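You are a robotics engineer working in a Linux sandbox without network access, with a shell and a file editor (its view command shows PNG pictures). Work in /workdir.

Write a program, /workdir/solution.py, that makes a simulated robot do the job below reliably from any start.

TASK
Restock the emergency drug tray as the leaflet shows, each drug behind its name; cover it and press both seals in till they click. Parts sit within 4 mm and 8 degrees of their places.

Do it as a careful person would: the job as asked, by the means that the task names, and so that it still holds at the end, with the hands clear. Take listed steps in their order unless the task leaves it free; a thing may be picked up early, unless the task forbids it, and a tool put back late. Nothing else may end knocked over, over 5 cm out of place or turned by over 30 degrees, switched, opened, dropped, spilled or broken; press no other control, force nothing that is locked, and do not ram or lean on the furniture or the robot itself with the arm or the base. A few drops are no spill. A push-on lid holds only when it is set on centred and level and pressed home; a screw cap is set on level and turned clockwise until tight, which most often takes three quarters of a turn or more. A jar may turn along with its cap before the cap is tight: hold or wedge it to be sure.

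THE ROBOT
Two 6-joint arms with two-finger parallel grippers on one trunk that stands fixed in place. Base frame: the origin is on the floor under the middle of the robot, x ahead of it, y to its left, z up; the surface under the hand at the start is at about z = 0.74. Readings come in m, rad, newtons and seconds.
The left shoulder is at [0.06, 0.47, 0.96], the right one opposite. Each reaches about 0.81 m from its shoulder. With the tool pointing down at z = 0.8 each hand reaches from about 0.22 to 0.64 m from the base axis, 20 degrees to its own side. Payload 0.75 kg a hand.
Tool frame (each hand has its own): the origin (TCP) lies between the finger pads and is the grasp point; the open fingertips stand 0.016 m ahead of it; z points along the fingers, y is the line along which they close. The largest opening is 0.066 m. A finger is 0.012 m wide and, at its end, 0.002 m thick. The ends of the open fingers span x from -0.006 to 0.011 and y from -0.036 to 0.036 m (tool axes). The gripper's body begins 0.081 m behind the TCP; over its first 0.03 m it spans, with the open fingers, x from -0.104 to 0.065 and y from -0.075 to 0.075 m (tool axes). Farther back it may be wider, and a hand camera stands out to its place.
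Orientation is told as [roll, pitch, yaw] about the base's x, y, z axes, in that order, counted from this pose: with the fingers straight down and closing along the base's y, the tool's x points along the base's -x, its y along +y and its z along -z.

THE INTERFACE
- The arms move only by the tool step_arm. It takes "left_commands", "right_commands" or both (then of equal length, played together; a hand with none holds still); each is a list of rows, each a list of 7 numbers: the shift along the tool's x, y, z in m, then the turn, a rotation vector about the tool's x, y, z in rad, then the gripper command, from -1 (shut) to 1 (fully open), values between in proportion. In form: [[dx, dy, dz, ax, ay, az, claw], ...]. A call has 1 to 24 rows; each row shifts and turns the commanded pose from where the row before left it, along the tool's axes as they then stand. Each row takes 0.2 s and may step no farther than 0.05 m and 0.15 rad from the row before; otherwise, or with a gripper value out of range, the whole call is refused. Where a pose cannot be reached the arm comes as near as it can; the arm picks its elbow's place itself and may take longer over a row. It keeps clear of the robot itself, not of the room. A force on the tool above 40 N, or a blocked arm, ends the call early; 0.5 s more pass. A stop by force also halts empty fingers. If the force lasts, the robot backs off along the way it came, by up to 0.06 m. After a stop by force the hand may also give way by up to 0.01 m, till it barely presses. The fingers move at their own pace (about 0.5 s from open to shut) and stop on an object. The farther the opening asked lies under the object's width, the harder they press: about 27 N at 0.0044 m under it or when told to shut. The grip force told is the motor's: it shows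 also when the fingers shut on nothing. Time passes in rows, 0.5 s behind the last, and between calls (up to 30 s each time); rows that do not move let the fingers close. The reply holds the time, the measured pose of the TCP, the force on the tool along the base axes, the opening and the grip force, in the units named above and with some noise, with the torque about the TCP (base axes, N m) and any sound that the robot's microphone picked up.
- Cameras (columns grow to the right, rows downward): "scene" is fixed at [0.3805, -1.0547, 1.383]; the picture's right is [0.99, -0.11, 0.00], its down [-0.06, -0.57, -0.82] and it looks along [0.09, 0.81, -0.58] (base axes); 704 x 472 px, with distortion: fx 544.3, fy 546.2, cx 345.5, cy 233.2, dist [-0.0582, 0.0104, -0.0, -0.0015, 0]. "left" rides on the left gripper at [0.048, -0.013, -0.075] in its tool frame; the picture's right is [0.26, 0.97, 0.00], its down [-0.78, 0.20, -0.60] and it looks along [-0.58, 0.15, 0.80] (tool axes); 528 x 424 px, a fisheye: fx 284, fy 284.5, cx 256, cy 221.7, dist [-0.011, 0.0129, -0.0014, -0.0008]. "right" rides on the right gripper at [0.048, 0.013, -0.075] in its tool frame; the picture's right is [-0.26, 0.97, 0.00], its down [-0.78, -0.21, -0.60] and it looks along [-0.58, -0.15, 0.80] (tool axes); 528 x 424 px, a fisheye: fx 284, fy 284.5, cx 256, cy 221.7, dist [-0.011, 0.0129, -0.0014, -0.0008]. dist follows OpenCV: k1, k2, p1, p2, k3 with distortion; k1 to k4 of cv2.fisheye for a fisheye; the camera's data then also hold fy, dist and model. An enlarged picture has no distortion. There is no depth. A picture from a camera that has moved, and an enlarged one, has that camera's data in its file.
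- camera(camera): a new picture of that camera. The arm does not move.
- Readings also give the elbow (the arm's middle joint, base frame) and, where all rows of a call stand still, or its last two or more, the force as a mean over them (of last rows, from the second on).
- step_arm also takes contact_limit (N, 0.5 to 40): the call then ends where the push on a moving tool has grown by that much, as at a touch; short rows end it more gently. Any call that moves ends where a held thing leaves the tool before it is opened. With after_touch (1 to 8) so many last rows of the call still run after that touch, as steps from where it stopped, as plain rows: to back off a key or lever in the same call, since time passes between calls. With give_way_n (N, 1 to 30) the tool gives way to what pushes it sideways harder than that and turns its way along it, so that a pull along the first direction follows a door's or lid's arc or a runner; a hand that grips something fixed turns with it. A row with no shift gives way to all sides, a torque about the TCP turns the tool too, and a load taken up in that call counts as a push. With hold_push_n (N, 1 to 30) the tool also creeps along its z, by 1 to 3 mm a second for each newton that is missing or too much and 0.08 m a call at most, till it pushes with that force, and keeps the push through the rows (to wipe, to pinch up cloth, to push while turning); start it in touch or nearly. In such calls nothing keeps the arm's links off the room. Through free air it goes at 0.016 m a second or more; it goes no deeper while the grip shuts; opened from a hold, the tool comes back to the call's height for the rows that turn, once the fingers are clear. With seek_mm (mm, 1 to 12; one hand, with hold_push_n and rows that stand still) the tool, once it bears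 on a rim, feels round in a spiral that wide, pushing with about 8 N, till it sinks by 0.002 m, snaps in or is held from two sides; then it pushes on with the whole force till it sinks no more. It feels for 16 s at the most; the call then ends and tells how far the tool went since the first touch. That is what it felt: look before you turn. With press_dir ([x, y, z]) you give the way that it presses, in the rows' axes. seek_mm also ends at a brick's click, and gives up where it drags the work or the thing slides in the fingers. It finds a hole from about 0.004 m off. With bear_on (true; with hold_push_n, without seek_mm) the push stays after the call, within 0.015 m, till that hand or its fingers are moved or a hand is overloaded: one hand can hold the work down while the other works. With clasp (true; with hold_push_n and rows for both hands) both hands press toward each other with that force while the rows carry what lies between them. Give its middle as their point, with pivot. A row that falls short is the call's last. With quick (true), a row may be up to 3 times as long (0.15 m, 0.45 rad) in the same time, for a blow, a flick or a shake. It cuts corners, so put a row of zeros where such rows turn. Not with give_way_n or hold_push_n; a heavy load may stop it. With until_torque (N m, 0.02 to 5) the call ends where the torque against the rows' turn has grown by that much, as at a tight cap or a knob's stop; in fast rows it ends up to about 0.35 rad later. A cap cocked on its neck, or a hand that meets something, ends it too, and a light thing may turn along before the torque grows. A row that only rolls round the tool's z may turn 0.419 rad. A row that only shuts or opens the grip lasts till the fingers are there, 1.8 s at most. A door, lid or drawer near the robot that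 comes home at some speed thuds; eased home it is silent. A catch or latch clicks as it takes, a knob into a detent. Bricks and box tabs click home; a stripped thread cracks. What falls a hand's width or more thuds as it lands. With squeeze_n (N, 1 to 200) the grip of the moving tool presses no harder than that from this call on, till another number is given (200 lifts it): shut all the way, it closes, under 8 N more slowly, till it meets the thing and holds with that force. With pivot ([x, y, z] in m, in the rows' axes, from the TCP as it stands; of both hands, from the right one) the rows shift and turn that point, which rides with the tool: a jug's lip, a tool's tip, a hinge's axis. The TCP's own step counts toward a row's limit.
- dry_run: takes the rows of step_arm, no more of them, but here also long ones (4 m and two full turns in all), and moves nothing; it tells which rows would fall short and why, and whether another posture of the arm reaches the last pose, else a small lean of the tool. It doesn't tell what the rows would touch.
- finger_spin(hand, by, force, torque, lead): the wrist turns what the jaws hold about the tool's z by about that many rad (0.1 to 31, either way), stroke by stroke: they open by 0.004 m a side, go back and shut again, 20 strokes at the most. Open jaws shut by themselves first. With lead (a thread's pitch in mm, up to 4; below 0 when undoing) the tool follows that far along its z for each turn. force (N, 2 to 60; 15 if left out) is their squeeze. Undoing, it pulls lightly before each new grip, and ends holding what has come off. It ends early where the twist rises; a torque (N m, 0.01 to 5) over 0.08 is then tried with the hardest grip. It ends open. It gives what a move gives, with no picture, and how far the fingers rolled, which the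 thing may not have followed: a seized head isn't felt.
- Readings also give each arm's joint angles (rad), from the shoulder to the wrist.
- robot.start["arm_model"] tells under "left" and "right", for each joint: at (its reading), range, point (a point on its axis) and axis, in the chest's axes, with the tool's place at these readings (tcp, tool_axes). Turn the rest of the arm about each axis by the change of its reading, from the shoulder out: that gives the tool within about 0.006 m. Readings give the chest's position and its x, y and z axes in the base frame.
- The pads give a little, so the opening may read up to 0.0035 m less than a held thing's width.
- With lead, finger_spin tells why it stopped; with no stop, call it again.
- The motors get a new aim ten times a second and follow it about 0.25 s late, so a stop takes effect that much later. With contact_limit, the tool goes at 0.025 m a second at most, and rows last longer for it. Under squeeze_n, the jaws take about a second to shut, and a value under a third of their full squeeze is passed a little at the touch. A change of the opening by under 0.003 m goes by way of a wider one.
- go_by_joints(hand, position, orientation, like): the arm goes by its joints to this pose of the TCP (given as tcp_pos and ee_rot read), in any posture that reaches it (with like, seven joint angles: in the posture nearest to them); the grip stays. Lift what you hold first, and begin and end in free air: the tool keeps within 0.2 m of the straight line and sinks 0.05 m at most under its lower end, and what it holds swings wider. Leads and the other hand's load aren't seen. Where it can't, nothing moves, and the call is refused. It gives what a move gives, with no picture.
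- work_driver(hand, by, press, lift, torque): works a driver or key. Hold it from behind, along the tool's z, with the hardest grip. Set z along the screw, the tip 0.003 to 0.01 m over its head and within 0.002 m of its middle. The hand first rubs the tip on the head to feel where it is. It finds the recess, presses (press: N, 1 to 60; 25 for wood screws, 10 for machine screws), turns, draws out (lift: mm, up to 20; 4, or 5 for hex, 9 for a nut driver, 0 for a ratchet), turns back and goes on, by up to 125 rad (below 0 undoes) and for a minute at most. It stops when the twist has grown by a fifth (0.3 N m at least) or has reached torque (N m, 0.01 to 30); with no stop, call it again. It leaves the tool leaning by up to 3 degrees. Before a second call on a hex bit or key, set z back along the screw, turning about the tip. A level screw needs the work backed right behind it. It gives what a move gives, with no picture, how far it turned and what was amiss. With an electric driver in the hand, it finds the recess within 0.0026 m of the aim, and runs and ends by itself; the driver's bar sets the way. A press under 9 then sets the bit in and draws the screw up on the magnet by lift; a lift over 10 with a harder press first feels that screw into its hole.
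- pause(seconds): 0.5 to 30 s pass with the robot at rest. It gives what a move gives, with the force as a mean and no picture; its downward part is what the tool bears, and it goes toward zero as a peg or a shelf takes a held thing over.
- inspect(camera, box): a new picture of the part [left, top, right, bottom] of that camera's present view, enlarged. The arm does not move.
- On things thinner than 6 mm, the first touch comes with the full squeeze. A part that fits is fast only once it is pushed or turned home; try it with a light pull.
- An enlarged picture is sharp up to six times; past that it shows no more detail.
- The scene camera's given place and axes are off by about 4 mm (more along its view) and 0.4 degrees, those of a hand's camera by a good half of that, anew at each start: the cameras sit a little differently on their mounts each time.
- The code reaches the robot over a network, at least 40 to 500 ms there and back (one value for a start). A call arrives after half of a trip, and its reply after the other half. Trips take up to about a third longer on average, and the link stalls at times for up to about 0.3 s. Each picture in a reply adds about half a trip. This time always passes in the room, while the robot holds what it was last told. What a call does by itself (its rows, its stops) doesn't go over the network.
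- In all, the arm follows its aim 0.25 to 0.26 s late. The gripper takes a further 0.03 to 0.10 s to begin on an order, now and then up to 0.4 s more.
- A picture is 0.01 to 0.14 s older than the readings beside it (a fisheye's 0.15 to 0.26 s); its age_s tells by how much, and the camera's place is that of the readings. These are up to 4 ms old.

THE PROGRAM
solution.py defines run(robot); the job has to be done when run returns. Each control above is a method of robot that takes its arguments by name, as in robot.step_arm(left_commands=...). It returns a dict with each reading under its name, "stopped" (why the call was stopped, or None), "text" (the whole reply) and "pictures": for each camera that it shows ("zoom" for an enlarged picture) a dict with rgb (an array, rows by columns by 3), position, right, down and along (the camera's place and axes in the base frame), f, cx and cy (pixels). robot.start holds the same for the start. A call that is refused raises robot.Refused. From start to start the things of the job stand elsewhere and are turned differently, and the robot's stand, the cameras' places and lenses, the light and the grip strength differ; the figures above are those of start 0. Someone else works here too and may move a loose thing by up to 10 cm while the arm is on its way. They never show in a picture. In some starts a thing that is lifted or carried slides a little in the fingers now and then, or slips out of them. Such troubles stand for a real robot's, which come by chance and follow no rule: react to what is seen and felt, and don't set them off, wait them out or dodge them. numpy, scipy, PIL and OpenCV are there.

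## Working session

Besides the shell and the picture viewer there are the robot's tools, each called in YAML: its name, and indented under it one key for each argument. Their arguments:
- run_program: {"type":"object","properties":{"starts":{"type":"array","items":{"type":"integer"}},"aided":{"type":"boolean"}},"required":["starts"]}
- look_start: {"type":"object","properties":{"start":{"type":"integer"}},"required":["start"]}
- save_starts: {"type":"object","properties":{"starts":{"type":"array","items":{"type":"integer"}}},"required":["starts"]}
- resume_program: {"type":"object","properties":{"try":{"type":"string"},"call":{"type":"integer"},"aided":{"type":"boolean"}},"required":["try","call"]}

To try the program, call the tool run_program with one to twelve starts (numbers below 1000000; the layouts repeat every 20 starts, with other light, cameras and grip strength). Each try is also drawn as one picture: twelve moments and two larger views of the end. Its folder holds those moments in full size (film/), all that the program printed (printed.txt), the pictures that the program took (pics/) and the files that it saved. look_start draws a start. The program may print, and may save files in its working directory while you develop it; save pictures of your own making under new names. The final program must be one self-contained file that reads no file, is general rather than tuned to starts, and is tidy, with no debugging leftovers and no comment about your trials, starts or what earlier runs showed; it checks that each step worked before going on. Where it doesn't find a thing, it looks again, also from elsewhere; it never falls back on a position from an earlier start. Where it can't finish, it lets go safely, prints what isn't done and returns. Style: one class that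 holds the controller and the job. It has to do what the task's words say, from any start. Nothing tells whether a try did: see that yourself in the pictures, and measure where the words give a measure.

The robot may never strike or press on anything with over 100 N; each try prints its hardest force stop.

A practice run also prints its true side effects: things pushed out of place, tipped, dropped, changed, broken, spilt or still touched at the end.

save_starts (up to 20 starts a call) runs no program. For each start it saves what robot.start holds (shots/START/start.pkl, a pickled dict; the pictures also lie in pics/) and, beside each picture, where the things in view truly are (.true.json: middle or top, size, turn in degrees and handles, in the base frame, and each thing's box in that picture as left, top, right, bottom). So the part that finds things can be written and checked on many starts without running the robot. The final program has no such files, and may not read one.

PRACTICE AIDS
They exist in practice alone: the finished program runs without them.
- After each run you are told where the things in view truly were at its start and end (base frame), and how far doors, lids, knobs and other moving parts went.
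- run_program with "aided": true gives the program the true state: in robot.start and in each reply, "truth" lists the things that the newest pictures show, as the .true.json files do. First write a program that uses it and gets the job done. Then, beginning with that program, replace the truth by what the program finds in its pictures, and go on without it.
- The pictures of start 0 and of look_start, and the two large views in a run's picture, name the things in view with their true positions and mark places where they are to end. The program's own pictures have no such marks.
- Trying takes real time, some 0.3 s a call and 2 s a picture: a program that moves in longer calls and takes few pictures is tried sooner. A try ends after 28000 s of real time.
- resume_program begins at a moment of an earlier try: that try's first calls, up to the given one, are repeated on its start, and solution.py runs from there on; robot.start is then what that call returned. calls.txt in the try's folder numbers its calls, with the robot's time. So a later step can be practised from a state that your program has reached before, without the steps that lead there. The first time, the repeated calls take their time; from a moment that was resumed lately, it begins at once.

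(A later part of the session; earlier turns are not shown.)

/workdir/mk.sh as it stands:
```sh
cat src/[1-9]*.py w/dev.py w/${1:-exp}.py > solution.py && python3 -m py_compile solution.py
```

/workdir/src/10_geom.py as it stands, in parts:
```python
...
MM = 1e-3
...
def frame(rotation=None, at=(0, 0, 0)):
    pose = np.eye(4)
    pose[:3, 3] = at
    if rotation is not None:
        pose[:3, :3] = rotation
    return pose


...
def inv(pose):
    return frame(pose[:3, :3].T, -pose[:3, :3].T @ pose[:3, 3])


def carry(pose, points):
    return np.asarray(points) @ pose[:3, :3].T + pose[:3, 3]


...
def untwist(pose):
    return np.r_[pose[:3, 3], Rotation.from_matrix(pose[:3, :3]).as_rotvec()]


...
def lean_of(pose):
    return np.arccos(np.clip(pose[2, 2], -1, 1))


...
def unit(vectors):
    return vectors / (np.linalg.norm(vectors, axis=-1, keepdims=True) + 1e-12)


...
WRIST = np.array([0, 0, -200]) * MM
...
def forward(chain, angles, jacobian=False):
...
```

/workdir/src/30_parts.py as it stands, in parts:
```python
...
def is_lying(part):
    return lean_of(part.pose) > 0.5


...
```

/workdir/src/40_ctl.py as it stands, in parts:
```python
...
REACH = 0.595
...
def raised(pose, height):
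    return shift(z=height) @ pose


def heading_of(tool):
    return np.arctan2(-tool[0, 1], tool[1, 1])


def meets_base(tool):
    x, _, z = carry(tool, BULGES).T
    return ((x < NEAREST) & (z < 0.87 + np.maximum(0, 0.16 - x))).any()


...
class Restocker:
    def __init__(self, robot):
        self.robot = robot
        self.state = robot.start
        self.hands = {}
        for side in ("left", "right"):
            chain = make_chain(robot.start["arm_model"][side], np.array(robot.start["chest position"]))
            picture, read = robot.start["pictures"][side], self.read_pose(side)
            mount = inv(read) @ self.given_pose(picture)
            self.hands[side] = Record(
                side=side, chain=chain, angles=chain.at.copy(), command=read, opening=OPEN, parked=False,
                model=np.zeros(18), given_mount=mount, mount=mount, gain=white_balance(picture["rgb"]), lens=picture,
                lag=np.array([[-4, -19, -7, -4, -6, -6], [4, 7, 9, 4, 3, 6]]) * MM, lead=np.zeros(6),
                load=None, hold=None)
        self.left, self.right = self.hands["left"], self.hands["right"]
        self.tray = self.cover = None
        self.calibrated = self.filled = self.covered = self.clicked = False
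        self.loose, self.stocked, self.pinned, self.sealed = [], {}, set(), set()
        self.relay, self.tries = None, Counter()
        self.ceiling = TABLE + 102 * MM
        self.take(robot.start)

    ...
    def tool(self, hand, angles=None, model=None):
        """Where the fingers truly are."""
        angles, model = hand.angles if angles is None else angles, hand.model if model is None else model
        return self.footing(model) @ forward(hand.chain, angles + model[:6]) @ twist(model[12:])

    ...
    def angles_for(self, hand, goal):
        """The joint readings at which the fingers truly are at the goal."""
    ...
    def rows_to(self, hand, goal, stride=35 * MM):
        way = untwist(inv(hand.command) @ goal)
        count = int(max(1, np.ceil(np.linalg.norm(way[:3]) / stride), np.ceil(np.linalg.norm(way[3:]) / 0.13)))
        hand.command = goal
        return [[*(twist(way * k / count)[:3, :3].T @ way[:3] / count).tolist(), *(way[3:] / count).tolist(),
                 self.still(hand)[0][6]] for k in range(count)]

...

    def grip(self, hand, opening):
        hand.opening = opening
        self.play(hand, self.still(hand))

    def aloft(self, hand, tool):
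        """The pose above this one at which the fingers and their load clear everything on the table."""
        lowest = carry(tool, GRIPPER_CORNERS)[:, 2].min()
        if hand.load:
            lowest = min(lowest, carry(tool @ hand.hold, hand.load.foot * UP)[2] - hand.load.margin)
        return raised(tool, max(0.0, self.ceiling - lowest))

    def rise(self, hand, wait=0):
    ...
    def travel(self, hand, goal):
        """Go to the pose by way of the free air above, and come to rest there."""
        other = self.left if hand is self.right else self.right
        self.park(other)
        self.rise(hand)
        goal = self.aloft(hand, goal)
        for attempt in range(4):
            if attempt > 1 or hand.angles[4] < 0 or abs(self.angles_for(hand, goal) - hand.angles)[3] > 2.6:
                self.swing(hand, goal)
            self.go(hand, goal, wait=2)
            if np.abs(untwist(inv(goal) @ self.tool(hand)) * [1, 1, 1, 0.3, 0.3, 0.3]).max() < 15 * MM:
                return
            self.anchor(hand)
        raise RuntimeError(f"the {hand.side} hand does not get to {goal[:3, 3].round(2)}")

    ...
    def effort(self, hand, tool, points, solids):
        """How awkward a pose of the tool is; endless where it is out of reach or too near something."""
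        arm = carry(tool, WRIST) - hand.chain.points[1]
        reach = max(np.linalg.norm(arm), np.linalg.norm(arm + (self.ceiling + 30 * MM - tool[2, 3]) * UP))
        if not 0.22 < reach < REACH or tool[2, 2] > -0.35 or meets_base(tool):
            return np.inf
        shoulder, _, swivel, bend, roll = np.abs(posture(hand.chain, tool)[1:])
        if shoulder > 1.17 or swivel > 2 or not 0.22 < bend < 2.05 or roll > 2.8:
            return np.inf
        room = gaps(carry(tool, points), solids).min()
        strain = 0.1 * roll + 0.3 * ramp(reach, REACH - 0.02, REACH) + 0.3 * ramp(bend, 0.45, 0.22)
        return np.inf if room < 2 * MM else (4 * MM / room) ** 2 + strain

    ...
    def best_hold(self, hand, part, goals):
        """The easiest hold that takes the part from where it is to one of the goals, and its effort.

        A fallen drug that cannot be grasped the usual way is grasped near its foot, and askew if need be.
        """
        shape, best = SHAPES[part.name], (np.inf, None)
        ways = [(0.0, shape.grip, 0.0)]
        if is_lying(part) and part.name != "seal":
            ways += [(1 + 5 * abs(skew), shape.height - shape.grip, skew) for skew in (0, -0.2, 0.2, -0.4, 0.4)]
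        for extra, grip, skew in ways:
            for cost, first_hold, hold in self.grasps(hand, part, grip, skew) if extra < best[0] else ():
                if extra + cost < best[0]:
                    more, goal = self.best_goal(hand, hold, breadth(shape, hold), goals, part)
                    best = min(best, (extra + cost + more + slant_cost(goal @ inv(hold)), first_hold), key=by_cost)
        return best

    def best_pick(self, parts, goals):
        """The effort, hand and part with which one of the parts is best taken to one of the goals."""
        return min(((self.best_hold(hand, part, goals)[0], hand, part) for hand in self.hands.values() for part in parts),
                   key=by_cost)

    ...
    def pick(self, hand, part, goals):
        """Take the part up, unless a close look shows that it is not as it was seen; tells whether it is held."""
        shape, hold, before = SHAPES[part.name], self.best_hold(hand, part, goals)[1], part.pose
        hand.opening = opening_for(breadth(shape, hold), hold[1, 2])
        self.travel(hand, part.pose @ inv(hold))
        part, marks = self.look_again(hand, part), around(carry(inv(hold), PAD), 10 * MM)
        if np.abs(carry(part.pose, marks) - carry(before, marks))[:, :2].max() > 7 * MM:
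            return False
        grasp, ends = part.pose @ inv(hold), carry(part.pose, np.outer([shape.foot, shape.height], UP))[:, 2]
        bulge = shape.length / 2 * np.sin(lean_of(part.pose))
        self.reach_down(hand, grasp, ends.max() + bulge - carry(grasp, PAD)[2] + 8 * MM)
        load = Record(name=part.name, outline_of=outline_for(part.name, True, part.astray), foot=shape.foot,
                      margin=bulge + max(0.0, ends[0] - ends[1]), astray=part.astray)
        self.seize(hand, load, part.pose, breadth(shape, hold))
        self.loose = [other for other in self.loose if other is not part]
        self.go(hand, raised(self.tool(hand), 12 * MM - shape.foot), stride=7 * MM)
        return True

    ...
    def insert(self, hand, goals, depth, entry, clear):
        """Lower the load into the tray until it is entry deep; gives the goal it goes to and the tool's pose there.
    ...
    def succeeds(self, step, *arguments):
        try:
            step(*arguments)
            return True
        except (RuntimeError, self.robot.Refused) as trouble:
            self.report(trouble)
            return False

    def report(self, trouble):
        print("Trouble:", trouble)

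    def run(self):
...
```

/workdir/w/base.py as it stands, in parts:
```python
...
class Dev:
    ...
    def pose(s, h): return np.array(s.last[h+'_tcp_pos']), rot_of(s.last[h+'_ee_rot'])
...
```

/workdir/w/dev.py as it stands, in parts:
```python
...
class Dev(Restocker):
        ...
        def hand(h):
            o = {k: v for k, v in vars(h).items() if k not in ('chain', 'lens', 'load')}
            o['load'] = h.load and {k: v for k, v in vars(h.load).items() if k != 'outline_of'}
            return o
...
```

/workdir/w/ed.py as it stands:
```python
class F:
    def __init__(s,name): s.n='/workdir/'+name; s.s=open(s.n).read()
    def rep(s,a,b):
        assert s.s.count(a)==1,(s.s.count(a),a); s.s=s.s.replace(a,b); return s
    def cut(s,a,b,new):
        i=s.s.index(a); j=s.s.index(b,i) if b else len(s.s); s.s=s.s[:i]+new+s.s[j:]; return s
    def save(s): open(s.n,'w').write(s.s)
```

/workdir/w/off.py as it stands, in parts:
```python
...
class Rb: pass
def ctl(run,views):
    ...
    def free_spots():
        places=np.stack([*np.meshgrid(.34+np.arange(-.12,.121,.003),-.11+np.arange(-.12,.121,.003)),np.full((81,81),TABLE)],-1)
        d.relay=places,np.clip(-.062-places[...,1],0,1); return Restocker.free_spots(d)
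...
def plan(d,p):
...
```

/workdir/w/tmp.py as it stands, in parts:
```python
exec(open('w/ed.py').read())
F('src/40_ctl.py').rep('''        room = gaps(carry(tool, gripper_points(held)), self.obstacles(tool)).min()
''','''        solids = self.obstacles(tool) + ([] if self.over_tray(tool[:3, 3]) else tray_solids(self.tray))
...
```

```bash
cd /workdir; cp -r src w/src_029; cat > w/e30.py <<'EOF'
import sys; sys.path.insert(0,'w')
from ed import F
f = F('src/40_ctl.py')
f.rep('''        """The pose above this one at which the fingers and their load clear everything on the table."""
''','''        """The pose above this one, drawn in if out of reach, at which the fingers and their load clear everything."""
''')
f.rep('''        return raised(tool, max(0.0, self.ceiling - lowest))
''','''        above = raised(tool, max(0.0, self.ceiling - lowest))
        arm = carry(above, WRIST) - hand.chain.points[1]
        too_far = np.linalg.norm(arm[:2]) - np.sqrt(max(0.0, (REACH + 7 * MM) ** 2 - arm[2] ** 2))
        return frame(at=-max(0.0, too_far) * unit(arm * [1, 1, 0])) @ above
''')
f.rep('''                load=None, hold=None)''','''                load=None, hold=None, barred=[])''')
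f.rep('''    def grip(self, hand, opening):
''','''    def can_reach(self, hand, goal):
        """Ask the robot whether the hand gets to the pose; one that it does not get to is barred from then on."""
        command = hand.command
        rows = self.rows_to(hand, forward(hand.chain, self.angles_for(hand, goal)))
        hand.command = command
        if "every row is in reach" in self.robot.dry_run(**{hand.side + "_commands": rows})["text"]:
            return True
        hand.barred.append(goal)
        return False

    def grip(self, hand, opening):
''')
f.rep('''        if not 0.22 < reach < REACH or tool[2, 2] > -0.35 or meets_base(tool):
            return np.inf
''','''        is_barred = any(is_near(tool, barred, 40 * MM, 0.25) for barred in hand.barred)
        if not 0.22 < reach < REACH or tool[2, 2] > -0.35 or meets_base(tool) or is_barred:
            return np.inf
''')
f.rep('''            if np.abs(untwist(inv(goal) @ self.tool(hand)) * [1, 1, 1, 0.3, 0.3, 0.3]).max() < 15 * MM:
''','''            if is_near(self.tool(hand), goal, 15 * MM, 0.05):
''')
f.rep('''def heading_of(tool):
''','''def is_near(pose, other, distance, angle):
    return (np.abs(untwist(inv(other) @ pose)) < np.repeat([distance, angle], 3)).all()


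def heading_of(tool):
''')
f.rep('''        A fallen drug that cannot''','''        A fallen part that cannot''')
f.rep('''        if is_lying(part) and part.name != "seal":
''','''        if is_lying(part):
''')
f.rep('''        bulge = shape.length / 2 * np.sin(lean_of(part.pose))
        self.reach_down''','''        if part.astray and not self.can_reach(hand, grasp):
            return False
        bulge = shape.length / 2 * np.sin(lean_of(part.pose))
        self.reach_down''')
f.rep('''        """Take the part up, unless a close look shows that it is not as it was seen; tells whether it is held."""''',
'''        """Take the part up, unless it proves not to be as it was seen or not in reach; tells whether it is held."""''')
f.save()
EOF
python3 w/e30.py; cat w/dev.py; cat w/full.py; cat w/drop2.py; cat w/as.sh w/sum.sh
```

```text
import pickle, time, functools, traceback, sys
DEV0 = sys._getframe().f_lineno
np.set_printoptions(linewidth=220, suppress=True, precision=2)
_fit = fit
FITS = []
def fit(view, outline_of, start, spread, reaches=(8, 4, 3), about=None, screens=()):
    f = _fit(view, outline_of, start, spread, reaches, about, screens); FITS.append(f); return f
def mm(p): return (np.asarray(p)*1e3).round(1)
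def tw(a, b): e = untwist(inv(a) @ b); return f"{mm(e[:3])} {(e[3:]/DEG).round(1)}"
class Dev(Restocker):
    n = 0; calls = 0; truth = None; log = []; T0 = time.time()
    out = open('out.txt', 'w')
    def say(self, *a): print(f"[{self.calls:3d} t{self.state['t']:.0f} v{self.n}]", *a, flush=True, file=self.out)
    def view_of(self, hand, picture):
        v = super().view_of(hand, picture); self.n += 1; self.calls += picture is not hand.lens
        p = dict(picture); p['rgb'] = cv2.imencode('.png', np.asarray(p['rgb']))[1]
        pickle.dump(dict(picture=p, pose=v.pose, gain=hand.gain, side=hand.side, tool=v.tool, angles=v.angles, state={k: x for k, x in self.state.items() if k not in ('pictures', 'truth')}, model=hand.model, mount=hand.mount, hold=hand.hold if hand.load else None, load=hand.load and hand.load.name,
                         opening=self.state[hand.side + '_opening'], truth=Dev.truth, tray=self.tray, cover=self.cover, stocked=dict(self.stocked), loose=[(q.name, q.pose) for q in self.loose]), open(f'v{self.n:03d}.pkl', 'wb'))
        return v
    def take(self, reply):
        r = super().take(reply); self.calls += reply is not self.robot.start
        self.log.append(dict({k: v for k, v in reply.items() if k not in ('pictures', 'truth')}, call=self.calls,
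            **{s: dict(q=h.angles.copy(), cmd=h.command.copy(), tool=self.tool(h), lag=h.lag.copy(), lead=h.lead.copy()) for s, h in self.hands.items()}))
        self.log[-1]['snap'] = self.snap()
        extra = [l for l in reply.get('text', '').split('\n') if l and not l.startswith(('t:', 'left_', 'right_', 'chest', 'left joints allow', 'right joints allow'))]
        if reply.get('stopped') or extra: self.say('NOTE', reply.get('stopped'), extra)
        return r
    def snap(self):
        def hand(h):
            o = {k: v for k, v in vars(h).items() if k not in ('chain', 'lens', 'load')}
            o['load'] = h.load and {k: v for k, v in vars(h.load).items() if k != 'outline_of'}
            return o
        return pickle.dumps(dict({k: v for k, v in vars(self).items() if k not in ('robot', 'state', 'hands', 'left', 'right', 'relay')}, hands={s: hand(h) for s, h in self.hands.items()}))
    def report(self, trouble):
        print('Trouble:', trouble)
        self.say('TROUBLE', trouble, '|', ' '.join(f.name for f in traceback.extract_tb(trouble.__traceback__) if f.lineno < DEV0)); self.scene(f'tr{self.calls}', [.47, -.15, .76], 150)
        pickle.dump(self.log, open('log.pkl', 'wb'))
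    def sits(self, view, name, pose, screens):
        r = super().sits(view, name, pose, screens); f = FITS[-1]; self.sit.append((f'{name[:2]}{f.count}/{f.share:.2f}/{np.linalg.norm(carry(f.pose, SHAPES[name].height*UP)-carry(pose, SHAPES[name].height*UP))*1e3:.1f}' + '!' * (not r)) if f.count else '-'); return r
    def check_tray(self):
        self.sit = []; super().check_tray(); self.say('check', len(self.stocked), 'views', len(self.sit)//16); self.say('  sits', *self.sit)
    def check_seal(self, hand, end):
        try: r = super().check_seal(hand, end)
        finally: self.say('seal', end, hand.side, FITS[-1].count, round(FITS[-1].share, 2), mm(carry(inv(self.tray), FITS[-1].pose[:3, 3])))
        return r
    def swing(self, hand, goal):
        q = hand.angles; super().swing(hand, goal); self.say('swing', hand.side, q, hand.angles)
    def cover_sits(self):
        r = super().cover_sits(); self.say('cover sits', r, mm(carry(inv(self.tray), FITS[-1].pose[:3, 3]))); return r
    def done(self):
        pickle.dump(self.log, open('log.pkl', 'wb')); self.say('real', round(time.time()-self.T0), 'cpu', round(time.process_time()))
    def solve_models(self, sights):
        r = super().solve_models(sights); self.say('sight', sights[-1].hand.side, FITS[-1].count, round(FITS[-1].share, 2), 'res', round(r, 1)); return r
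    def calibrate(self):
        super().calibrate()
        for h in self.hands.values(): self.say(h.side, h.model[:6]/DEG, mm(h.model[6:9]), h.model[9:12]/DEG, mm(h.model[12:15]), h.model[15:]/DEG, 'seat', tw(np.eye(4), h.given_mount @ inv(h.mount)))
        self.say('tray', mm(self.tray[:3, 3]), round(yaw_of(self.tray)/DEG, 1))
    def survey(self):
        super().survey(); self.say('survey', ' '.join(f"{p.name[:4]}{(p.pose[:3,3]*1e3).round().astype(int).tolist()}" for p in self.loose))
        for p in self.loose:
            if p.astray: self.say('ASTRAY', p.name, mm(middle_of(p)), 'lean', round(lean_of(p.pose)/DEG), 'head', round(np.arctan2(p.pose[1, 2], p.pose[0, 2])/DEG), 'worth', round(p.worth))
        if any(map(self.missing, SHAPES)): self.say('MISSING', list(filter(self.missing, SHAPES)))
    def look_again(self, hand, part):
        b = part.pose; r = super().look_again(hand, part)
        if r is not part: self.say('  ASTRAY look', r.name, r.astray, mm(middle_of(r)), 'lean', round(lean_of(r.pose)/DEG), 'head', round(np.arctan2(r.pose[1, 2], r.pose[0, 2])/DEG), 'worth', round(getattr(r, 'worth', 0)), tw(b, r.pose))
        return r
    def set_down(self, hand, goals):
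        a = hand.load.astray; super().set_down(hand, goals)
        if a: t = self.tool(hand); self.say('  ASTRAY set down', mm(self.loose[-1].pose[:3, 3]), 'lean', round(lean_of(self.loose[-1].pose)/DEG), 'tilt', round(np.sign(-t[2, 0])*np.arccos(-t[2, 2]), 2), 'head', round(heading_of(t), 2))
    def home_in(self, hand, goal, point, *a):
        c = len(self.log)
        try: super().home_in(hand, goal, point, *a)
        finally: self.say('  home', *[mm(carry(l[hand.side]['tool'], point) - carry(goal, point)) for l in self.log[c:]])
    def glide(self, hand, goal, *a, **k):
        r = super().glide(hand, goal, *a, **k); p = carry(hand.hold, hand.load.foot*UP) if hand.load else PAD
        self.say('  glide', mm(carry(self.tool(hand), p) - carry(goal, p)), 'F', self.state[hand.side+'_contact_force']); return r
    def match_load(self, hand, view):
        h = hand.hold; n = len(FITS)
        try: super().match_load(hand, view)
        finally: f = max(FITS[n:], key=lambda f: f.count); self.say('  load', len(FITS)-n, f.count, round(f.share, 2), tw(h, hand.hold))
    def match_tray(self, view, start, spread, reaches):
        r = super().match_tray(view, start, spread, reaches); f = FITS[-1]
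        if spread is not LOOSELY: self.say('  tray', f.count, round(f.share, 2), tw(start, f.pose))
        return r
    def seize(self, hand, load, pose, width):
        t = self.tool(hand); super().seize(hand, load, pose, width)
        self.say('seize' + ' ASTRAY' * bool(load.astray), hand.side, load.name, mm(pose[:3, 3]), 'tilt', round(np.sign(-t[2, 0])*np.arccos(-t[2, 2]), 2), 'head', round(heading_of(t), 2), 'gap', mm(self.gap(hand)), 'moved', mm((self.tool(hand)-t)[:3, 3]))
    def insert(self, hand, goal, *a):
        r = super().insert(hand, goal, *a); self.say('inserted', hand.load.name, 'head', round(heading_of(self.tool(hand)), 2)); return r
    def bear_down(self, hand, force):
        t = self.tool(hand); r = super().bear_down(hand, force); self.say('  bear', force, 'moved', mm((self.tool(hand)-t)[:3, 3]), 'at', mm(carry(inv(self.tray) @ self.tool(hand), [.006, 0, TIP])), 'F', self.state[hand.side+'_contact_force']); return r
    def match_cover(self, view, starts, spread):
        r = super().match_cover(view, starts, spread); f = FITS[-1]; self.say('  cover', f.count, round(f.share, 2), mm(f.pose[:3, 3]), (Rotation.from_matrix(f.pose[:3,:3]).as_euler('xyz')/DEG).round(1)); return r
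    def scene(self, name, X, half):
        v = make_view(self.robot.start['pictures']['scene'], 1, self.given_pose(self.robot.start['pictures']['scene'])); p = project(v, np.array(X))
        r = self.robot.inspect(camera='scene', box=[int(x) for x in (*(p-half), *(p+half))])['pictures']['zoom']; self.calls += 1; pickle.dump(r, open(name+'.pkl', 'wb'))
def begin(robot):
    real = robot
    class Spy:
        start = real.start
        def __getattr__(s, k):
            f = getattr(real, k)
            if k not in ('camera', 'inspect'): return f
            def g(**a):
                r = f(**a); Dev.truth = r.get('truth'); return r
            return g
    robot = Spy()
    if 'BLOB' not in globals():
        st = dict(robot.start); st.pop('truth', None); pickle.dump(st, open('start.pkl', 'wb'))
        return Dev(robot)
    import base64, zlib
    S = pickle.loads(zlib.decompress(base64.b64decode(BLOB))); now = robot.start
    class Rb:
        start = S['start']
        def __getattr__(s, k): return getattr(robot, k)
    pickle.dump(S['start'], open('start.pkl', 'wb'))
    d = Dev(Rb()); snap = pickle.loads(S['snap'])
    for s, h in snap.pop('hands').items():
        vars(d.hands[s]).update(h)
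        if h['load']: d.hands[s].load = Record(**h['load'], outline_of=cover_outline if h['load']['name'] == 'cover' else outline_for(h['load']['name'], True))
    vars(d).update(snap); d.calls -= 1; d.take(dict(now)); return d
def run(robot):
    d = begin(robot)
    try: d.run()
    except Exception: traceback.print_exc(file=d.out)
    finally: d.done()
def run(robot):
    rng = np.random.default_rng(int(abs(robot.start['right_tcp_pos'][0]*1e4 + robot.start['left_tcp_pos'][1]*1e7)))
    victims = {int(rng.integers(8, 20)), int(rng.choice([0, -1, -2]))}
    count, seals = [0], [0]
    def drop(self, hand):
        height, off, ang, lean = rng.uniform(.02, .07), rng.uniform(0, .008), rng.uniform(0, 2*np.pi), rng.uniform(0, .2)*(hand.load.name != 'cover' or .3)
        self.say('DROP', hand.load.name, hand.side, mm(height), mm(off), round(ang/DEG), round(lean, 2))
        self.go(hand, raised(self.tool(hand), height), stride=20*MM)
        t = self.tool(hand); d = np.array([np.cos(ang), np.sin(ang), 0])
        self.succeeds(self.go, hand, frame(twist([0, 0, 0, *(np.cross(UP, d)*lean)])[:3, :3] @ t[:3, :3], t[:3, 3] + off*d))
        hand.opening = hand.load.held + 8*MM; self.play(hand, self.still(hand, 2)); self.grip(hand, 0)
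    def pick(self, hand, part, goals):
        if not Restocker.pick(self, hand, part, goals): return False
        if part.name == 'seal': seals[0] -= 1; k = seals[0]
        else: count[0] += 1; k = count[0]
        if k in victims: victims.discard(k); drop(self, hand)
        return True
    def pick_cover(self):
        Restocker.pick_cover(self)
        if 0 in victims: victims.discard(0); drop(self, self.right)
    Dev.pick, Dev.pick_cover = pick, pick_cover
    d = begin(robot)
    try: d.run()
    except Exception: traceback.print_exc(file=d.out)
    finally: d.done()
r=$1; shift; for s in $*; do echo == $s; grep -E "TROUBLE|NOTE|ASTRAY|DROP|MISSING|Error" runs/${r}_start$s/out.txt | sed 's/| succeeds work/|/; s/fill_tray stock//' | cut -c1-170; done
for d in runs/$1*; do echo == $d; grep -E "TROUBLE|NOTE|check|cover sits|bear|Error|real|\] seal" $d/out.txt | cut -c1-${2:-230}; done
```

```bash
cd /workdir; sh mk.sh drop2; ls runs | grep 028
```

```text
028_start0
028_start1
028_start2
028_start29
028_start3
028_start32
028_start6
028_start7
```

run_program:
  starts: [0,2,32]
  aided: true

```text
start 0: the program ran to its end; ended at 1208 s after 675 calls; force stops 0; side effects: none; picture: runs/030_start0/film.png
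truly, at the start (base frame, m): emergency drug tray middle [0.503, -0.254, 0.757], turned -98.0 degrees; adrenaline vial middle [0.383, -0.026, 0.772], turned -115.0 degrees; adrenaline vial middle [0.328, 0.028, 0.772], turned -78.0 degrees; adrenaline vial middle [0.438, 0.082, 0.772], turned -91.0 degrees; atropine vial middle [0.383, 0.136, 0.772], turned -104.0 degrees; atropine vial middle [0.438, -0.026, 0.772], turned -67.0 degrees; atropine vial middle [0.328, 0.136, 0.772], turned -80.0 degrees; naloxone vial middle [0.383, 0.082, 0.772], turned -93.0 degrees; naloxone vial middle [0.438, 0.028, 0.772], turned -106.0 degrees; amiodarone vial middle [0.328, -0.026, 0.772], turned -69.0 degrees; amiodarone vial middle [0.438, 0.136, 0.772], turned -82.0 degrees; lidocaine vial middle [0.328, 0.082, 0.772], turned -95.0 degrees; lidocaine vial middle [0.383, 0.028, 0.772], turned -108.0 degrees; glucose vial middle [0.503, 0.127, 0.782], turned -98.0 degrees; calcium carton middle [0.573, 0.125, 0.779], turned -85.0 degrees; glucose vial middle [0.503, 0.052, 0.782], turned -78.0 degrees
truly, at the end (base frame, m): emergency drug tray middle [0.503, -0.254, 0.757], turned -98.0 degrees; adrenaline vial middle [0.456, -0.183, 0.78], turned -102.0 degrees; adrenaline vial middle [0.461, -0.142, 0.78], turned -89.0 degrees; adrenaline vial middle [0.45, -0.226, 0.78], turned -30.0 degrees; atropine vial middle [0.434, -0.349, 0.78], turned -104.0 degrees; atropine vial middle [0.445, -0.266, 0.78], turned -64.0 degrees; atropine vial middle [0.438, -0.308, 0.78], turned -84.0 degrees; naloxone vial middle [0.508, -0.19, 0.78], turned -120.0 degrees; naloxone vial middle [0.513, -0.149, 0.78], turned -123.0 degrees; amiodarone vial middle [0.501, -0.232, 0.78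], turned -66.0 degrees; amiodarone vial middle [0.497, -0.273, 0.78], turned -80.0 degrees; lidocaine vial middle [0.49, -0.315, 0.78], turned -102.0 degrees; lidocaine vial middle [0.485, -0.357, 0.78], turned -103.0 degrees; glucose vial middle [0.564, -0.228, 0.79], turned -109.0 degrees; calcium carton middle [0.555, -0.295, 0.787], turned -98.0 degrees; glucose vial middle [0.573, -0.164, 0.79], turned -95.0 degrees
Trouble: the adrenaline slipped out of the fingers
Trouble: the seal slipped out of the fingers
Trouble: no hand can take the seal to its place
Trouble: no hand can take the seal to its place
Trouble: no hand can take the seal to its place
Not done: 1 x press in a seal.

start 2: the program ran to its end; ended at 1286 s after 637 calls; force stops 0; side effects: none; picture: runs/030_start2/film.png
truly, at the start (base frame, m): emergency drug tray middle [0.499, -0.261, 0.757], turned -90.0 degrees; adrenaline vial middle [0.383, -0.026, 0.772], turned -115.0 degrees; adrenaline vial middle [0.328, 0.028, 0.772], turned -78.0 degrees; adrenaline vial middle [0.438, 0.082, 0.772], turned -91.0 degrees; atropine vial middle [0.383, 0.136, 0.772], turned -104.0 degrees; atropine vial middle [0.438, -0.026, 0.772], turned -67.0 degrees; atropine vial middle [0.328, 0.136, 0.772], turned -80.0 degrees; naloxone vial middle [0.383, 0.082, 0.772], turned -93.0 degrees; naloxone vial middle [0.438, 0.028, 0.772], turned -106.0 degrees; amiodarone vial middle [0.328, -0.026, 0.772], turned -69.0 degrees; amiodarone vial middle [0.438, 0.136, 0.772], turned -82.0 degrees; lidocaine vial middle [0.328, 0.082, 0.772], turned -95.0 degrees; lidocaine vial middle [0.383, 0.028, 0.772], turned -108.0 degrees; glucose vial middle [0.503, 0.127, 0.782],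 turned -98.0 degrees; calcium carton middle [0.573, 0.125, 0.779], turned -85.0 degrees; glucose vial middle [0.503, 0.052, 0.782], turned -78.0 degrees
truly, at the end (base frame, m): emergency drug tray middle [0.499, -0.261, 0.757], turned -90.0 degrees; adrenaline vial middle [0.443, -0.157, 0.78], turned -114.0 degrees; adrenaline vial middle [0.443, -0.198, 0.78], turned -68.0 degrees; adrenaline vial middle [0.443, -0.241, 0.78], turned -71.0 degrees; atropine vial middle [0.443, -0.366, 0.78], turned -105.0 degrees; atropine vial middle [0.442, -0.283, 0.78], turned -54.0 degrees; atropine vial middle [0.443, -0.325, 0.78], turned -70.0 degrees; naloxone vial middle [0.495, -0.157, 0.78], turned -103.0 degrees; naloxone vial middle [0.495, -0.198, 0.78], turned -105.0 degrees; amiodarone vial middle [0.496, -0.24, 0.78], turned -69.0 degrees; amiodarone vial middle [0.496, -0.283, 0.78], turned -76.0 degrees; lidocaine vial middle [0.168, 0.038, 0.058], turned -177.0 degrees; lidocaine vial middle [0.496, -0.324, 0.78], turned -107.0 degrees; glucose vial middle [0.556, -0.228, 0.79], turned -98.0 degrees; calcium carton middle [0.555, -0.296, 0.787], turned -90.0 degrees; glucose vial middle [0.556, -0.163, 0.79], turned -77.0 degrees
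Trouble: the lidocaine slipped out of the fingers
Trouble: the lidocaine is no longer where it was
Trouble: no lidocaine is to be seen
Trouble: the lidocaine is no longer where it was
Trouble: no lidocaine is to be seen
Trouble: the lidocaine is no longer where it was
Trouble: no lidocaine is to be seen
Trouble: the lidocaine is no longer where it was
Trouble: no lidocaine is to be seen
Trouble: the lidocaine is no longer where it was
Trouble: no lidocaine is to be seen
Trouble: the lidocaine is no longer where it was
Trouble: no lidocaine is to be seen
Trouble: the lidocaine is no longer where it was
Trouble: no lidocaine is to be seen
Not done: 1 x stock lidocaine, 1 x cover the tray, 2 x press in a seal.

start 32: the program ran to its end; ended at 1084 s after 613 calls; force stops 0; side effects: crash vial8 on the floor; picture: runs/030_start32/film.png
truly, at the start (base frame, m): emergency drug tray middle [0.472, -0.243, 0.757], turned -90.0 degrees; adrenaline vial middle [0.385, -0.035, 0.772], turned -114.0 degrees; adrenaline vial middle [0.33, 0.018, 0.772], turned -77.0 degrees; adrenaline vial middle [0.439, 0.074, 0.772], turned -90.0 degrees; atropine vial middle [0.383, 0.127, 0.772], turned -103.0 degrees; atropine vial middle [0.44, -0.034, 0.772], turned -66.0 degrees; atropine vial middle [0.328, 0.126, 0.772], turned -79.0 degrees; naloxone vial middle [0.384, 0.073, 0.772], turned -92.0 degrees; naloxone vial middle [0.44, 0.02, 0.772], turned -105.0 degrees; amiodarone vial middle [0.33, -0.036, 0.772], turned -68.0 degrees; amiodarone vial middle [0.438, 0.128, 0.772], turned -81.0 degrees; lidocaine vial middle [0.329, 0.072, 0.772], turned -94.0 degrees; lidocaine vial middle [0.385, 0.019, 0.772], turned -107.0 degrees; glucose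 vial middle [0.503, 0.119, 0.782], turned -97.0 degrees; calcium carton middle [0.573, 0.118, 0.779], turned -84.0 degrees; glucose vial middle [0.504, 0.044, 0.782], turned -77.0 degrees
truly, at the end (base frame, m): emergency drug tray middle [0.472, -0.243, 0.757], turned -90.0 degrees; adrenaline vial middle [0.416, -0.18, 0.78], turned -94.0 degrees; adrenaline vial middle [0.416, -0.139, 0.78], turned -78.0 degrees; adrenaline vial middle [0.416, -0.223, 0.78], turned -71.0 degrees; atropine vial middle [0.417, -0.348, 0.78], turned -105.0 degrees; atropine vial middle [0.417, -0.264, 0.78], turned -55.0 degrees; atropine vial middle [0.417, -0.306, 0.78], turned -58.0 degrees; naloxone vial middle [0.468, -0.18, 0.78], turned -93.0 degrees; naloxone vial middle [0.467, -0.139, 0.78], turned -106.0 degrees; amiodarone vial middle [0.442, -0.2, 0.012], turned 13.0 degrees; amiodarone vial middle [0.469, -0.222, 0.78], turned -73.0 degrees; lidocaine vial middle [0.469, -0.307, 0.78], turned -125.0 degrees; lidocaine vial middle [0.469, -0.348, 0.78], turned -86.0 degrees; glucose vial middle [0.53, -0.209, 0.79], turned -98.0 degrees; calcium carton middle [0.528, -0.277, 0.787], turned -90.0 degrees; glucose vial middle [0.529, -0.145, 0.79], turned -77.0 degrees
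Trouble: the amiodarone slipped out of the fingers
Trouble: no amiodarone is to be seen
Trouble: no amiodarone is to be seen
Trouble: no amiodarone is to be seen
Trouble: no amiodarone is to be seen
Trouble: no amiodarone is to be seen
Trouble: no amiodarone is to be seen
Trouble: no amiodarone is to be seen
Not done: 1 x stock amiodarone, 1 x cover the tray, 2 x press in a seal.
```

```bash
cd /workdir; sh w/as.sh 030 0 2 32 | cut -c1-200 | head -70; sh w/as.sh 028 2 32 | head -30
```

```text
== 0
[357 t585 v57] DROP adrenaline right 29.2 0.3 350 0.0
[361 t589 v57] TROUBLE the adrenaline slipped out of the fingers |  fetch grip play
[393 t664 v71]   ASTRAY look adrenaline True [426.8  53.9 762.6] lean 95 head -84 worth 28 [-3.8 -1.4  2.9] [-1.8  1.  -0.4]
[393 t664 v71] ASTRAY adrenaline [426.8  53.9 762.6] lean 95 head -84 worth 28
[398 t681 v73]   ASTRAY look adrenaline True [425.   53.  764.6] lean 90 head -83 worth 21 [ 0.1 -2.3  0.6] [-1.  -4.9 -0. ]
[405 t693 v73] seize ASTRAY right adrenaline [421.9  78.8 764.6] tilt -0.62 head -1.45 gap 22.6 moved [1.9 1.3 0.6]
[413 t708 v74]   ASTRAY set down [306.9 -87.6 740. ] lean 0 tilt 0.98 head -1.22
[559 t944 v97] NOTE None ['heard: snap']
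[572 t965 v99] DROP seal right 32.3 6.8 25 0.1
[576 t969 v99] TROUBLE the seal slipped out of the fingers | put_seal fetch grip play
[578 t970 v99] NOTE None ['right hand out of reach, approached as far as the arm can: row 1 (row 1: the arm is stretched; short by 0.01 m and 0.017 rad)']
[607 t1016 v112]   ASTRAY look seal True [585.  -25.1 754.2] lean 91 head 59 worth 70 [-0.5  0.5 -1. ] [ 0.   0.9 -0. ]
[607 t1016 v112] ASTRAY seal [585.  -25.1 754.2] lean 91 head 59 worth 70
[610 t1025 v113] TROUBLE no hand can take the seal to its place | put_seal fetch
[638 t1092 v126]   ASTRAY look seal True [585.4 -24.9 753.8] lean 90 head 60 worth 71 [-1.1 -0.4 -1.1] [-0.1  0.8 -0. ]
[638 t1092 v126] ASTRAY seal [585.4 -24.9 753.8] lean 90 head 60 worth 71
[641 t1101 v127] TROUBLE no hand can take the seal to its place | put_seal fetch
[669 t1168 v140]   ASTRAY look seal True [585.3 -24.7 754.1] lean 90 head 60 worth 68 [-1.4  0.5 -1. ] [ 0.  1. -0.]
[669 t1168 v140] ASTRAY seal [585.3 -24.7 754.1] lean 90 head 60 worth 68
[672 t1177 v141] TROUBLE no hand can take the seal to its place | put_seal fetch
== 2
[267 t509 v45] DROP lidocaine right 54.9 1.8 308 0.2
[271 t514 v45] NOTE None ['heard: thud']
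[271 t514 v45] TROUBLE the lidocaine slipped out of the fingers |  fetch grip play
[302 t586 v59] TROUBLE the lidocaine is no longer where it was | succeeds look_again
[303 t586 v59] MISSING ['lidocaine']
[323 t625 v62] TROUBLE no lidocaine is to be seen |  fetch
[354 t698 v76] TROUBLE the lidocaine is no longer where it was | succeeds look_again
[355 t698 v76] MISSING ['lidocaine']
[355 t698 v76] TROUBLE no lidocaine is to be seen |  fetch
[386 t772 v90] TROUBLE the lidocaine is no longer where it was | succeeds look_again
[387 t772 v90] MISSING ['lidocaine']
[387 t772 v90] TROUBLE no lidocaine is to be seen |  fetch
[418 t840 v104] TROUBLE the lidocaine is no longer where it was | succeeds look_again
[419 t840 v104] MISSING ['lidocaine']
[539 t1067 v122] TROUBLE no lidocaine is to be seen |  fetch
[570 t1142 v136] TROUBLE the lidocaine is no longer where it was | succeeds look_again
[571 t1142 v136] MISSING ['lidocaine']
[571 t1142 v136] TROUBLE no lidocaine is to be seen |  fetch
[602 t1216 v150] TROUBLE the lidocaine is no longer where it was | succeeds look_again
[603 t1216 v150] MISSING ['lidocaine']
[603 t1216 v150] TROUBLE no lidocaine is to be seen |  fetch
[634 t1282 v164] TROUBLE the lidocaine is no longer where it was | succeeds look_again
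[635 t1282 v164] MISSING ['lidocaine']
[635 t1282 v164] TROUBLE no lidocaine is to be seen |  fetch
== 32
[205 t359 v37] DROP amiodarone right 26.7 0.4 239 0.06
[209 t363 v37] NOTE None ['heard: thud']
[209 t363 v37] TROUBLE the amiodarone slipped out of the fingers |  fetch grip play
[239 t410 v50] MISSING ['amiodarone']
[278 t486 v56] TROUBLE no amiodarone is to be seen |  fetch
[307 t531 v69] MISSING ['amiodarone']
[307 t531 v69] TROUBLE no amiodarone is to be seen |  fetch
[336 t587 v82] MISSING ['amiodarone']
[336 t587 v82] TROUBLE no amiodarone is to be seen |  fetch
[365 t642 v95] MISSING ['amiodarone']
[524 t922 v119] TROUBLE no amiodarone is to be seen |  fetch
[553 t966 v132] MISSING ['amiodarone']
[553 t966 v132] TROUBLE no amiodarone is to be seen |  fetch
[582 t1017 v145] MISSING ['amiodarone']
[582 t1017 v145] TROUBLE no amiodarone is to be seen |  fetch
[611 t1071 v158] MISSING ['amiodarone']
[611 t1071 v158] TROUBLE no amiodarone is to be seen |  fetch
== 2
[260 t500 v45] DROP lidocaine right 54.9 1.8 308 0.2
[264 t505 v45] TROUBLE the lidocaine slipped out of the fingers |  fetch grip play
[295 t577 v59] TROUBLE the lidocaine is no longer where it was | succeeds look_again
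[296 t577 v59] MISSING ['lidocaine']
[317 t618 v62] TROUBLE no lidocaine is to be seen |  fetch
[349 t697 v76]   ASTRAY look lidocaine True [256.8  66.6 752. ] lean 85 head -165 worth 49 [0.7 3.2 0. ] [ 4.7 -1.5 -0.2]
[349 t697 v76] ASTRAY lidocaine [256.8  66.6 752. ] lean 85 head -165 worth 49
[354 t715 v78]   ASTRAY look lidocaine True [255.9  66.8 753.1] lean 86 head -162 worth 35 [-1.2 -1.6  0.9] [-2.6  0.5  0.1]
[355 t724 v78] NOTE None ["right hand out of reach, approached as far as the arm can: row 5 (row 5: the arm would meet the robot's body; short by 0.005 m and 0.0 rad)"]
[356 t726 v78] NOTE None ["right hand out of reach, approached as far as the arm can: row 3 (row 3: the arm would meet the robot's body; short by 0.009 m and 0.017 rad)"]
[357 t727 v78] NOTE None ["right hand out of reach, approached as far as the arm can: row 1 (row 1: the arm would meet the robot's body; short by 0.013 m and 0.017 rad)"]
[358 t728 v78] NOTE None ["right hand out of reach, approached as far as the arm can: row 1 (row 1: the arm would meet the robot's body; short by 0.01 m and 0.017 rad)"]
[359 t729 v78] NOTE None ["right hand out of reach, approached as far as the arm can: row 1 (row 1: the arm would meet the robot's body; short by 0.011 m and 0.017 rad)"]
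[359 t729 v78] TROUBLE something is in the right hand's way |  fetch move_on pick reach_down home_in
[393 t807 v92]   ASTRAY look lidocaine True [256.6  66.5 752. ] lean 86 head -165 worth 43 [0.6 2.7 0.3] [ 3.7 -1.4 -0.1]
[393 t807 v92] ASTRAY lidocaine [256.6  66.5 752. ] lean 86 head -165 worth 43
[398 t826 v94]   ASTRAY look lidocaine True [256.2  67.2 752.8] lean 86 head -162 worth 27 [-1.1 -1.8  0.3] [-2.4  0.6  0.1]
[400 t837 v94] NOTE None ["right hand out of reach, approached as far as the arm can: row 3 (row 3: the arm would meet the robot's body; short by 0.006 m and 0.017 rad)"]
[401 t838 v94] NOTE None ["right hand out of reach, approached as far as the arm can: row 1 (row 1: the arm would meet the robot's body; short by 0.014 m and 0.017 rad)"]
[402 t839 v94] NOTE None ["right hand out of reach, approached as far as the arm can: row 1 (row 1: the arm would meet the robot's body; short by 0.013 m and 0.017 rad)"]
[403 t840 v94] NOTE None ["right hand out of reach, approached as far as the arm can: row 1 (row 1: the arm would meet the robot's body; short by 0.012 m and 0.017 rad)"]
[403 t840 v94] TROUBLE something is in the right hand's way |  fetch move_on pick reach_down home_in
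[437 t922 v108]   ASTRAY look lidocaine True [256.5  66.9 752. ] lean 85 head -165 worth 45 [0.7 3.  0.1] [ 4.7 -1.6 -0.2]
[437 t922 v108] ASTRAY lidocaine [256.5  66.9 752. ] lean 85 head -165 worth 45
[567 t1179 v128]   ASTRAY look lidocaine True [257.3  65.6 752. ] lean 87 head -162 worth 36 [-0.9  0.  -0.4] [-3.   1.9  0.2]
[571 t1194 v128] NOTE None ["left hand out of reach, approached as far as the arm can: row 4 (row 4: the arm would meet the robot's body; short by 0.005 m and 0.0 rad)"]
[572 t1195 v128] seize ASTRAY left lidocaine [281.9  73.8 750.7] tilt 0.68 head 0.71 gap 20.1 moved [ 0.8 -0.5  1.5]
[573 t1197 v128] NOTE stopped in row 3 (left hand): the held thing left the tool; the commanded pose is now the measured one ['stopped in row 3 (left hand): the held thin
[573 t1197 v128] TROUBLE the lidocaine slipped out of the fingers |  fetch move_on pick go play
```

```bash
cd /workdir; cat > w/t30.py <<'EOF'
import sys; sys.path.insert(0,'w')
exec(open('w/off.py').read())
EOF
cat w/off.py | head -40
```

```text
exec(open('w/lib.py').read()); exec(open('src/40_ctl.py').read())
def mm(p): return (np.asarray(p)*1e3).round().astype(int).tolist()
class Rb: pass
def ctl(run,views):
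    r=Rb(); r.start=pickle.load(open(f'runs/{run}/start.pkl','rb')); d=Restocker(r)
    V=[lv(run,n) for n in views]
    for v in V: h=d.hands[v.side]; h.model=v.model_; h.mount=v.mount; v.hand=h
    d.tray=V[-1].tray; d.stocked=V[-1].stocked
    def free_spots():
        places=np.stack([*np.meshgrid(.34+np.arange(-.12,.121,.003),-.11+np.arange(-.12,.121,.003)),np.full((81,81),TABLE)],-1)
        d.relay=places,np.clip(-.062-places[...,1],0,1); return Restocker.free_spots(d)
    d.free_spots=free_spots
    return d,V
def descr(d,h,p,goals):
    c,hold=d.best_hold(h,p,goals)
    if not np.isfinite(c): return 'none'
    t=p.pose@inv(hold); g=d.best_goal(h,hold,breadth(SHAPES[p.name],hold),goals,p)[1]@inv(hold)
    sg=lambda t:np.sign(-t[2,0])*(np.pi-lean_of(t))
    return f'{h.side} c{c:.2f} pick {sg(t):.2f}/{heading_of(t)/DEG:.0f} goal {sg(g):.2f}/{heading_of(g)/DEG:.0f}'
def plan(d,p):
    t0=time.time()
    spots=d.on_tray(d.spun(shift(-LUG,0,SEAL_SEAT+8*MM),0)) if p.name=='seal' else d.free_spots()
    c,h,_=d.best_pick([p],spots)
    if np.isfinite(c): return 'UP '+descr(d,h,p,spots)+f' t{time.time()-t0:.1f}'
    if not is_lying(p): return 'none'
    spots=d.lying_spots(p,spots); c,h,_=d.best_pick([p],spots)
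    return 'LAY '+descr(d,h,p,spots)+f' ok{sum(np.isfinite(s[0]) for s in spots)} t{time.time()-t0:.1f}'
```

```bash
cd /workdir; cat > w/t30.py <<'EOF'
exec(open('w/off.py').read())
d,V=ctl('030_start0',[71,73])
p=Record(name='adrenaline',pose=[q for n,q in V[-1].loose if n=='adrenaline' and lean_of(q)>.5][0],astray=True)
d.loose=[p]
for k in range(5):
    spots=d.free_spots(); c,h,_=d.best_pick([p],spots); print(plan(d,p))
    if not np.isfinite(c): break
    hold=d.best_hold(h,p,spots)[1]; h.barred.append(p.pose@inv(hold))
EOF
timeout 300 python3 w/t30.py
```

```text
UP right c1.35 pick 0.90/96 goal -0.75/90 t1.3
UP right c1.61 pick -0.70/-84 goal 0.95/-70 t2.0
UP right c2.06 pick 0.96/98 goal -0.75/90 t2.6
UP right c2.12 pick 0.95/94 goal -0.75/100 t3.1
UP right c2.33 pick -0.78/-86 goal 0.95/-70 t3.7
```

```bash
cd /workdir; cat > w/e31.py <<'EOF'
import sys; sys.path.insert(0,'w')
from ed import F
f = F('src/40_ctl.py')
f.rep('''        except (RuntimeError, self.robot.Refused) as trouble:
            self.report(trouble)
            return False

    def report(self, trouble):
        print("Trouble:", trouble)
''','''        except (RuntimeError, ValueError, self.robot.Refused) as trouble:
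            print("Trouble:", trouble)
            return False
''')
f.save()
f = F('w/dev.py')
f.rep('''    def report(self, trouble):
''','''    def succeeds(self, step, *a):
        try: step(*a); return True
        except (RuntimeError, ValueError, self.robot.Refused) as trouble: self.report(trouble); return False
    def report(self, trouble):
''')
f.save()
EOF
python3 w/e31.py
cat > src/00_head.py <<'EOF'
"""Restock the emergency drug tray, cover it and seal it.

The hands' cameras find each thing by fitting its outline to the edges in a picture. The tray's print also
serves to learn where the hands truly are, since the joints' readings are some degrees off. The drugs go
into their pockets in the leaflet's order; one that no hand can take there in one go is first stood on bare
table. Then the cover goes on, and each seal is put into its lug and pressed until it clicks. After a trouble
the robot looks over the tray and the table again and goes on from there.
"""
EOF
cat > src/90_run.py <<'EOF'


def run(robot):
    Restocker(robot).run()
EOF
cat > final.sh <<'EOF'
cat src/*.py > solution.py && python3 -m py_compile solution.py
EOF
sh final.sh; head -20 solution.py; tail -32 solution.py; python3 -m pyflakes solution.py 2>&1 | head; awk 'length>130' solution.py | wc -l; grep -n "open(\|pickle\|truth" solution.py
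python3 - <<'EOF'
import ast,collections,re
s=open('/workdir/solution.py').read(); t=ast.parse(s)
names=[n.name for n in ast.walk(t) if isinstance(n,ast.FunctionDef)]+[x.id for n in t.body if isinstance(n,ast.Assign) for tg in n.targets for x in ast.walk(tg) if isinstance(x,ast.Name)]
print([n for n in names if len(re.findall(r'\b'+n+r'\b',s))<2])
EOF
```

```text
"""Restock the emergency drug tray, cover it and seal it.

The hands' cameras find each thing by fitting its outline to the edges in a picture. The tray's print also
serves to learn where the hands truly are, since the joints' readings are some degrees off. The drugs go
into their pockets in the leaflet's order; one that no hand can take there in one go is first stood on bare
table. Then the cover goes on, and each seal is put into its lug and pressed until it clicks. After a trouble
the robot looks over the tray and the table again and goes on from there.
"""
from collections import Counter
from itertools import product
from operator import itemgetter
from types import SimpleNamespace as Record

import cv2
import numpy as np
from scipy.optimize import least_squares
from scipy.spatial.transform import Rotation

MM = 1e-3
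DEG = np.pi / 180
            if end not in self.pinned:
                self.put_seal(end)
            if end not in self.sealed:
                self.press_seal(end)

    def undone(self):
        return ([f"stock {pocket[0]}" for pocket in POCKETS if pocket not in self.stocked]
                + ["cover the tray"] * (not self.covered) + ["press in a seal"] * (2 - len(self.sealed)))

    def succeeds(self, step, *arguments):
        try:
            step(*arguments)
            return True
        except (RuntimeError, ValueError, self.robot.Refused) as trouble:
            print("Trouble:", trouble)
            return False

    def run(self):
        """Work on after a trouble for as long as the job still gets further; then clear the hands."""
        fewest, failures = len(self.undone()), 0
        while failures < 4 and not self.succeeds(self.work):
            failures = 1 if len(self.undone()) < fewest else failures + 1
            fewest = min(fewest, len(self.undone()))
        self.succeeds(self.free_hands)
        for hand in self.hands.values():
            self.succeeds(self.park, hand)
        steps = ", ".join(f"{count} x {step}" for step, count in Counter(self.undone()).items())
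        print(f"Not done: {steps}." if steps else "The tray is stocked, covered and sealed.")


def run(robot):
    Restocker(robot).run()
python3.13: No module named pyflakes
4
['__init__']
```

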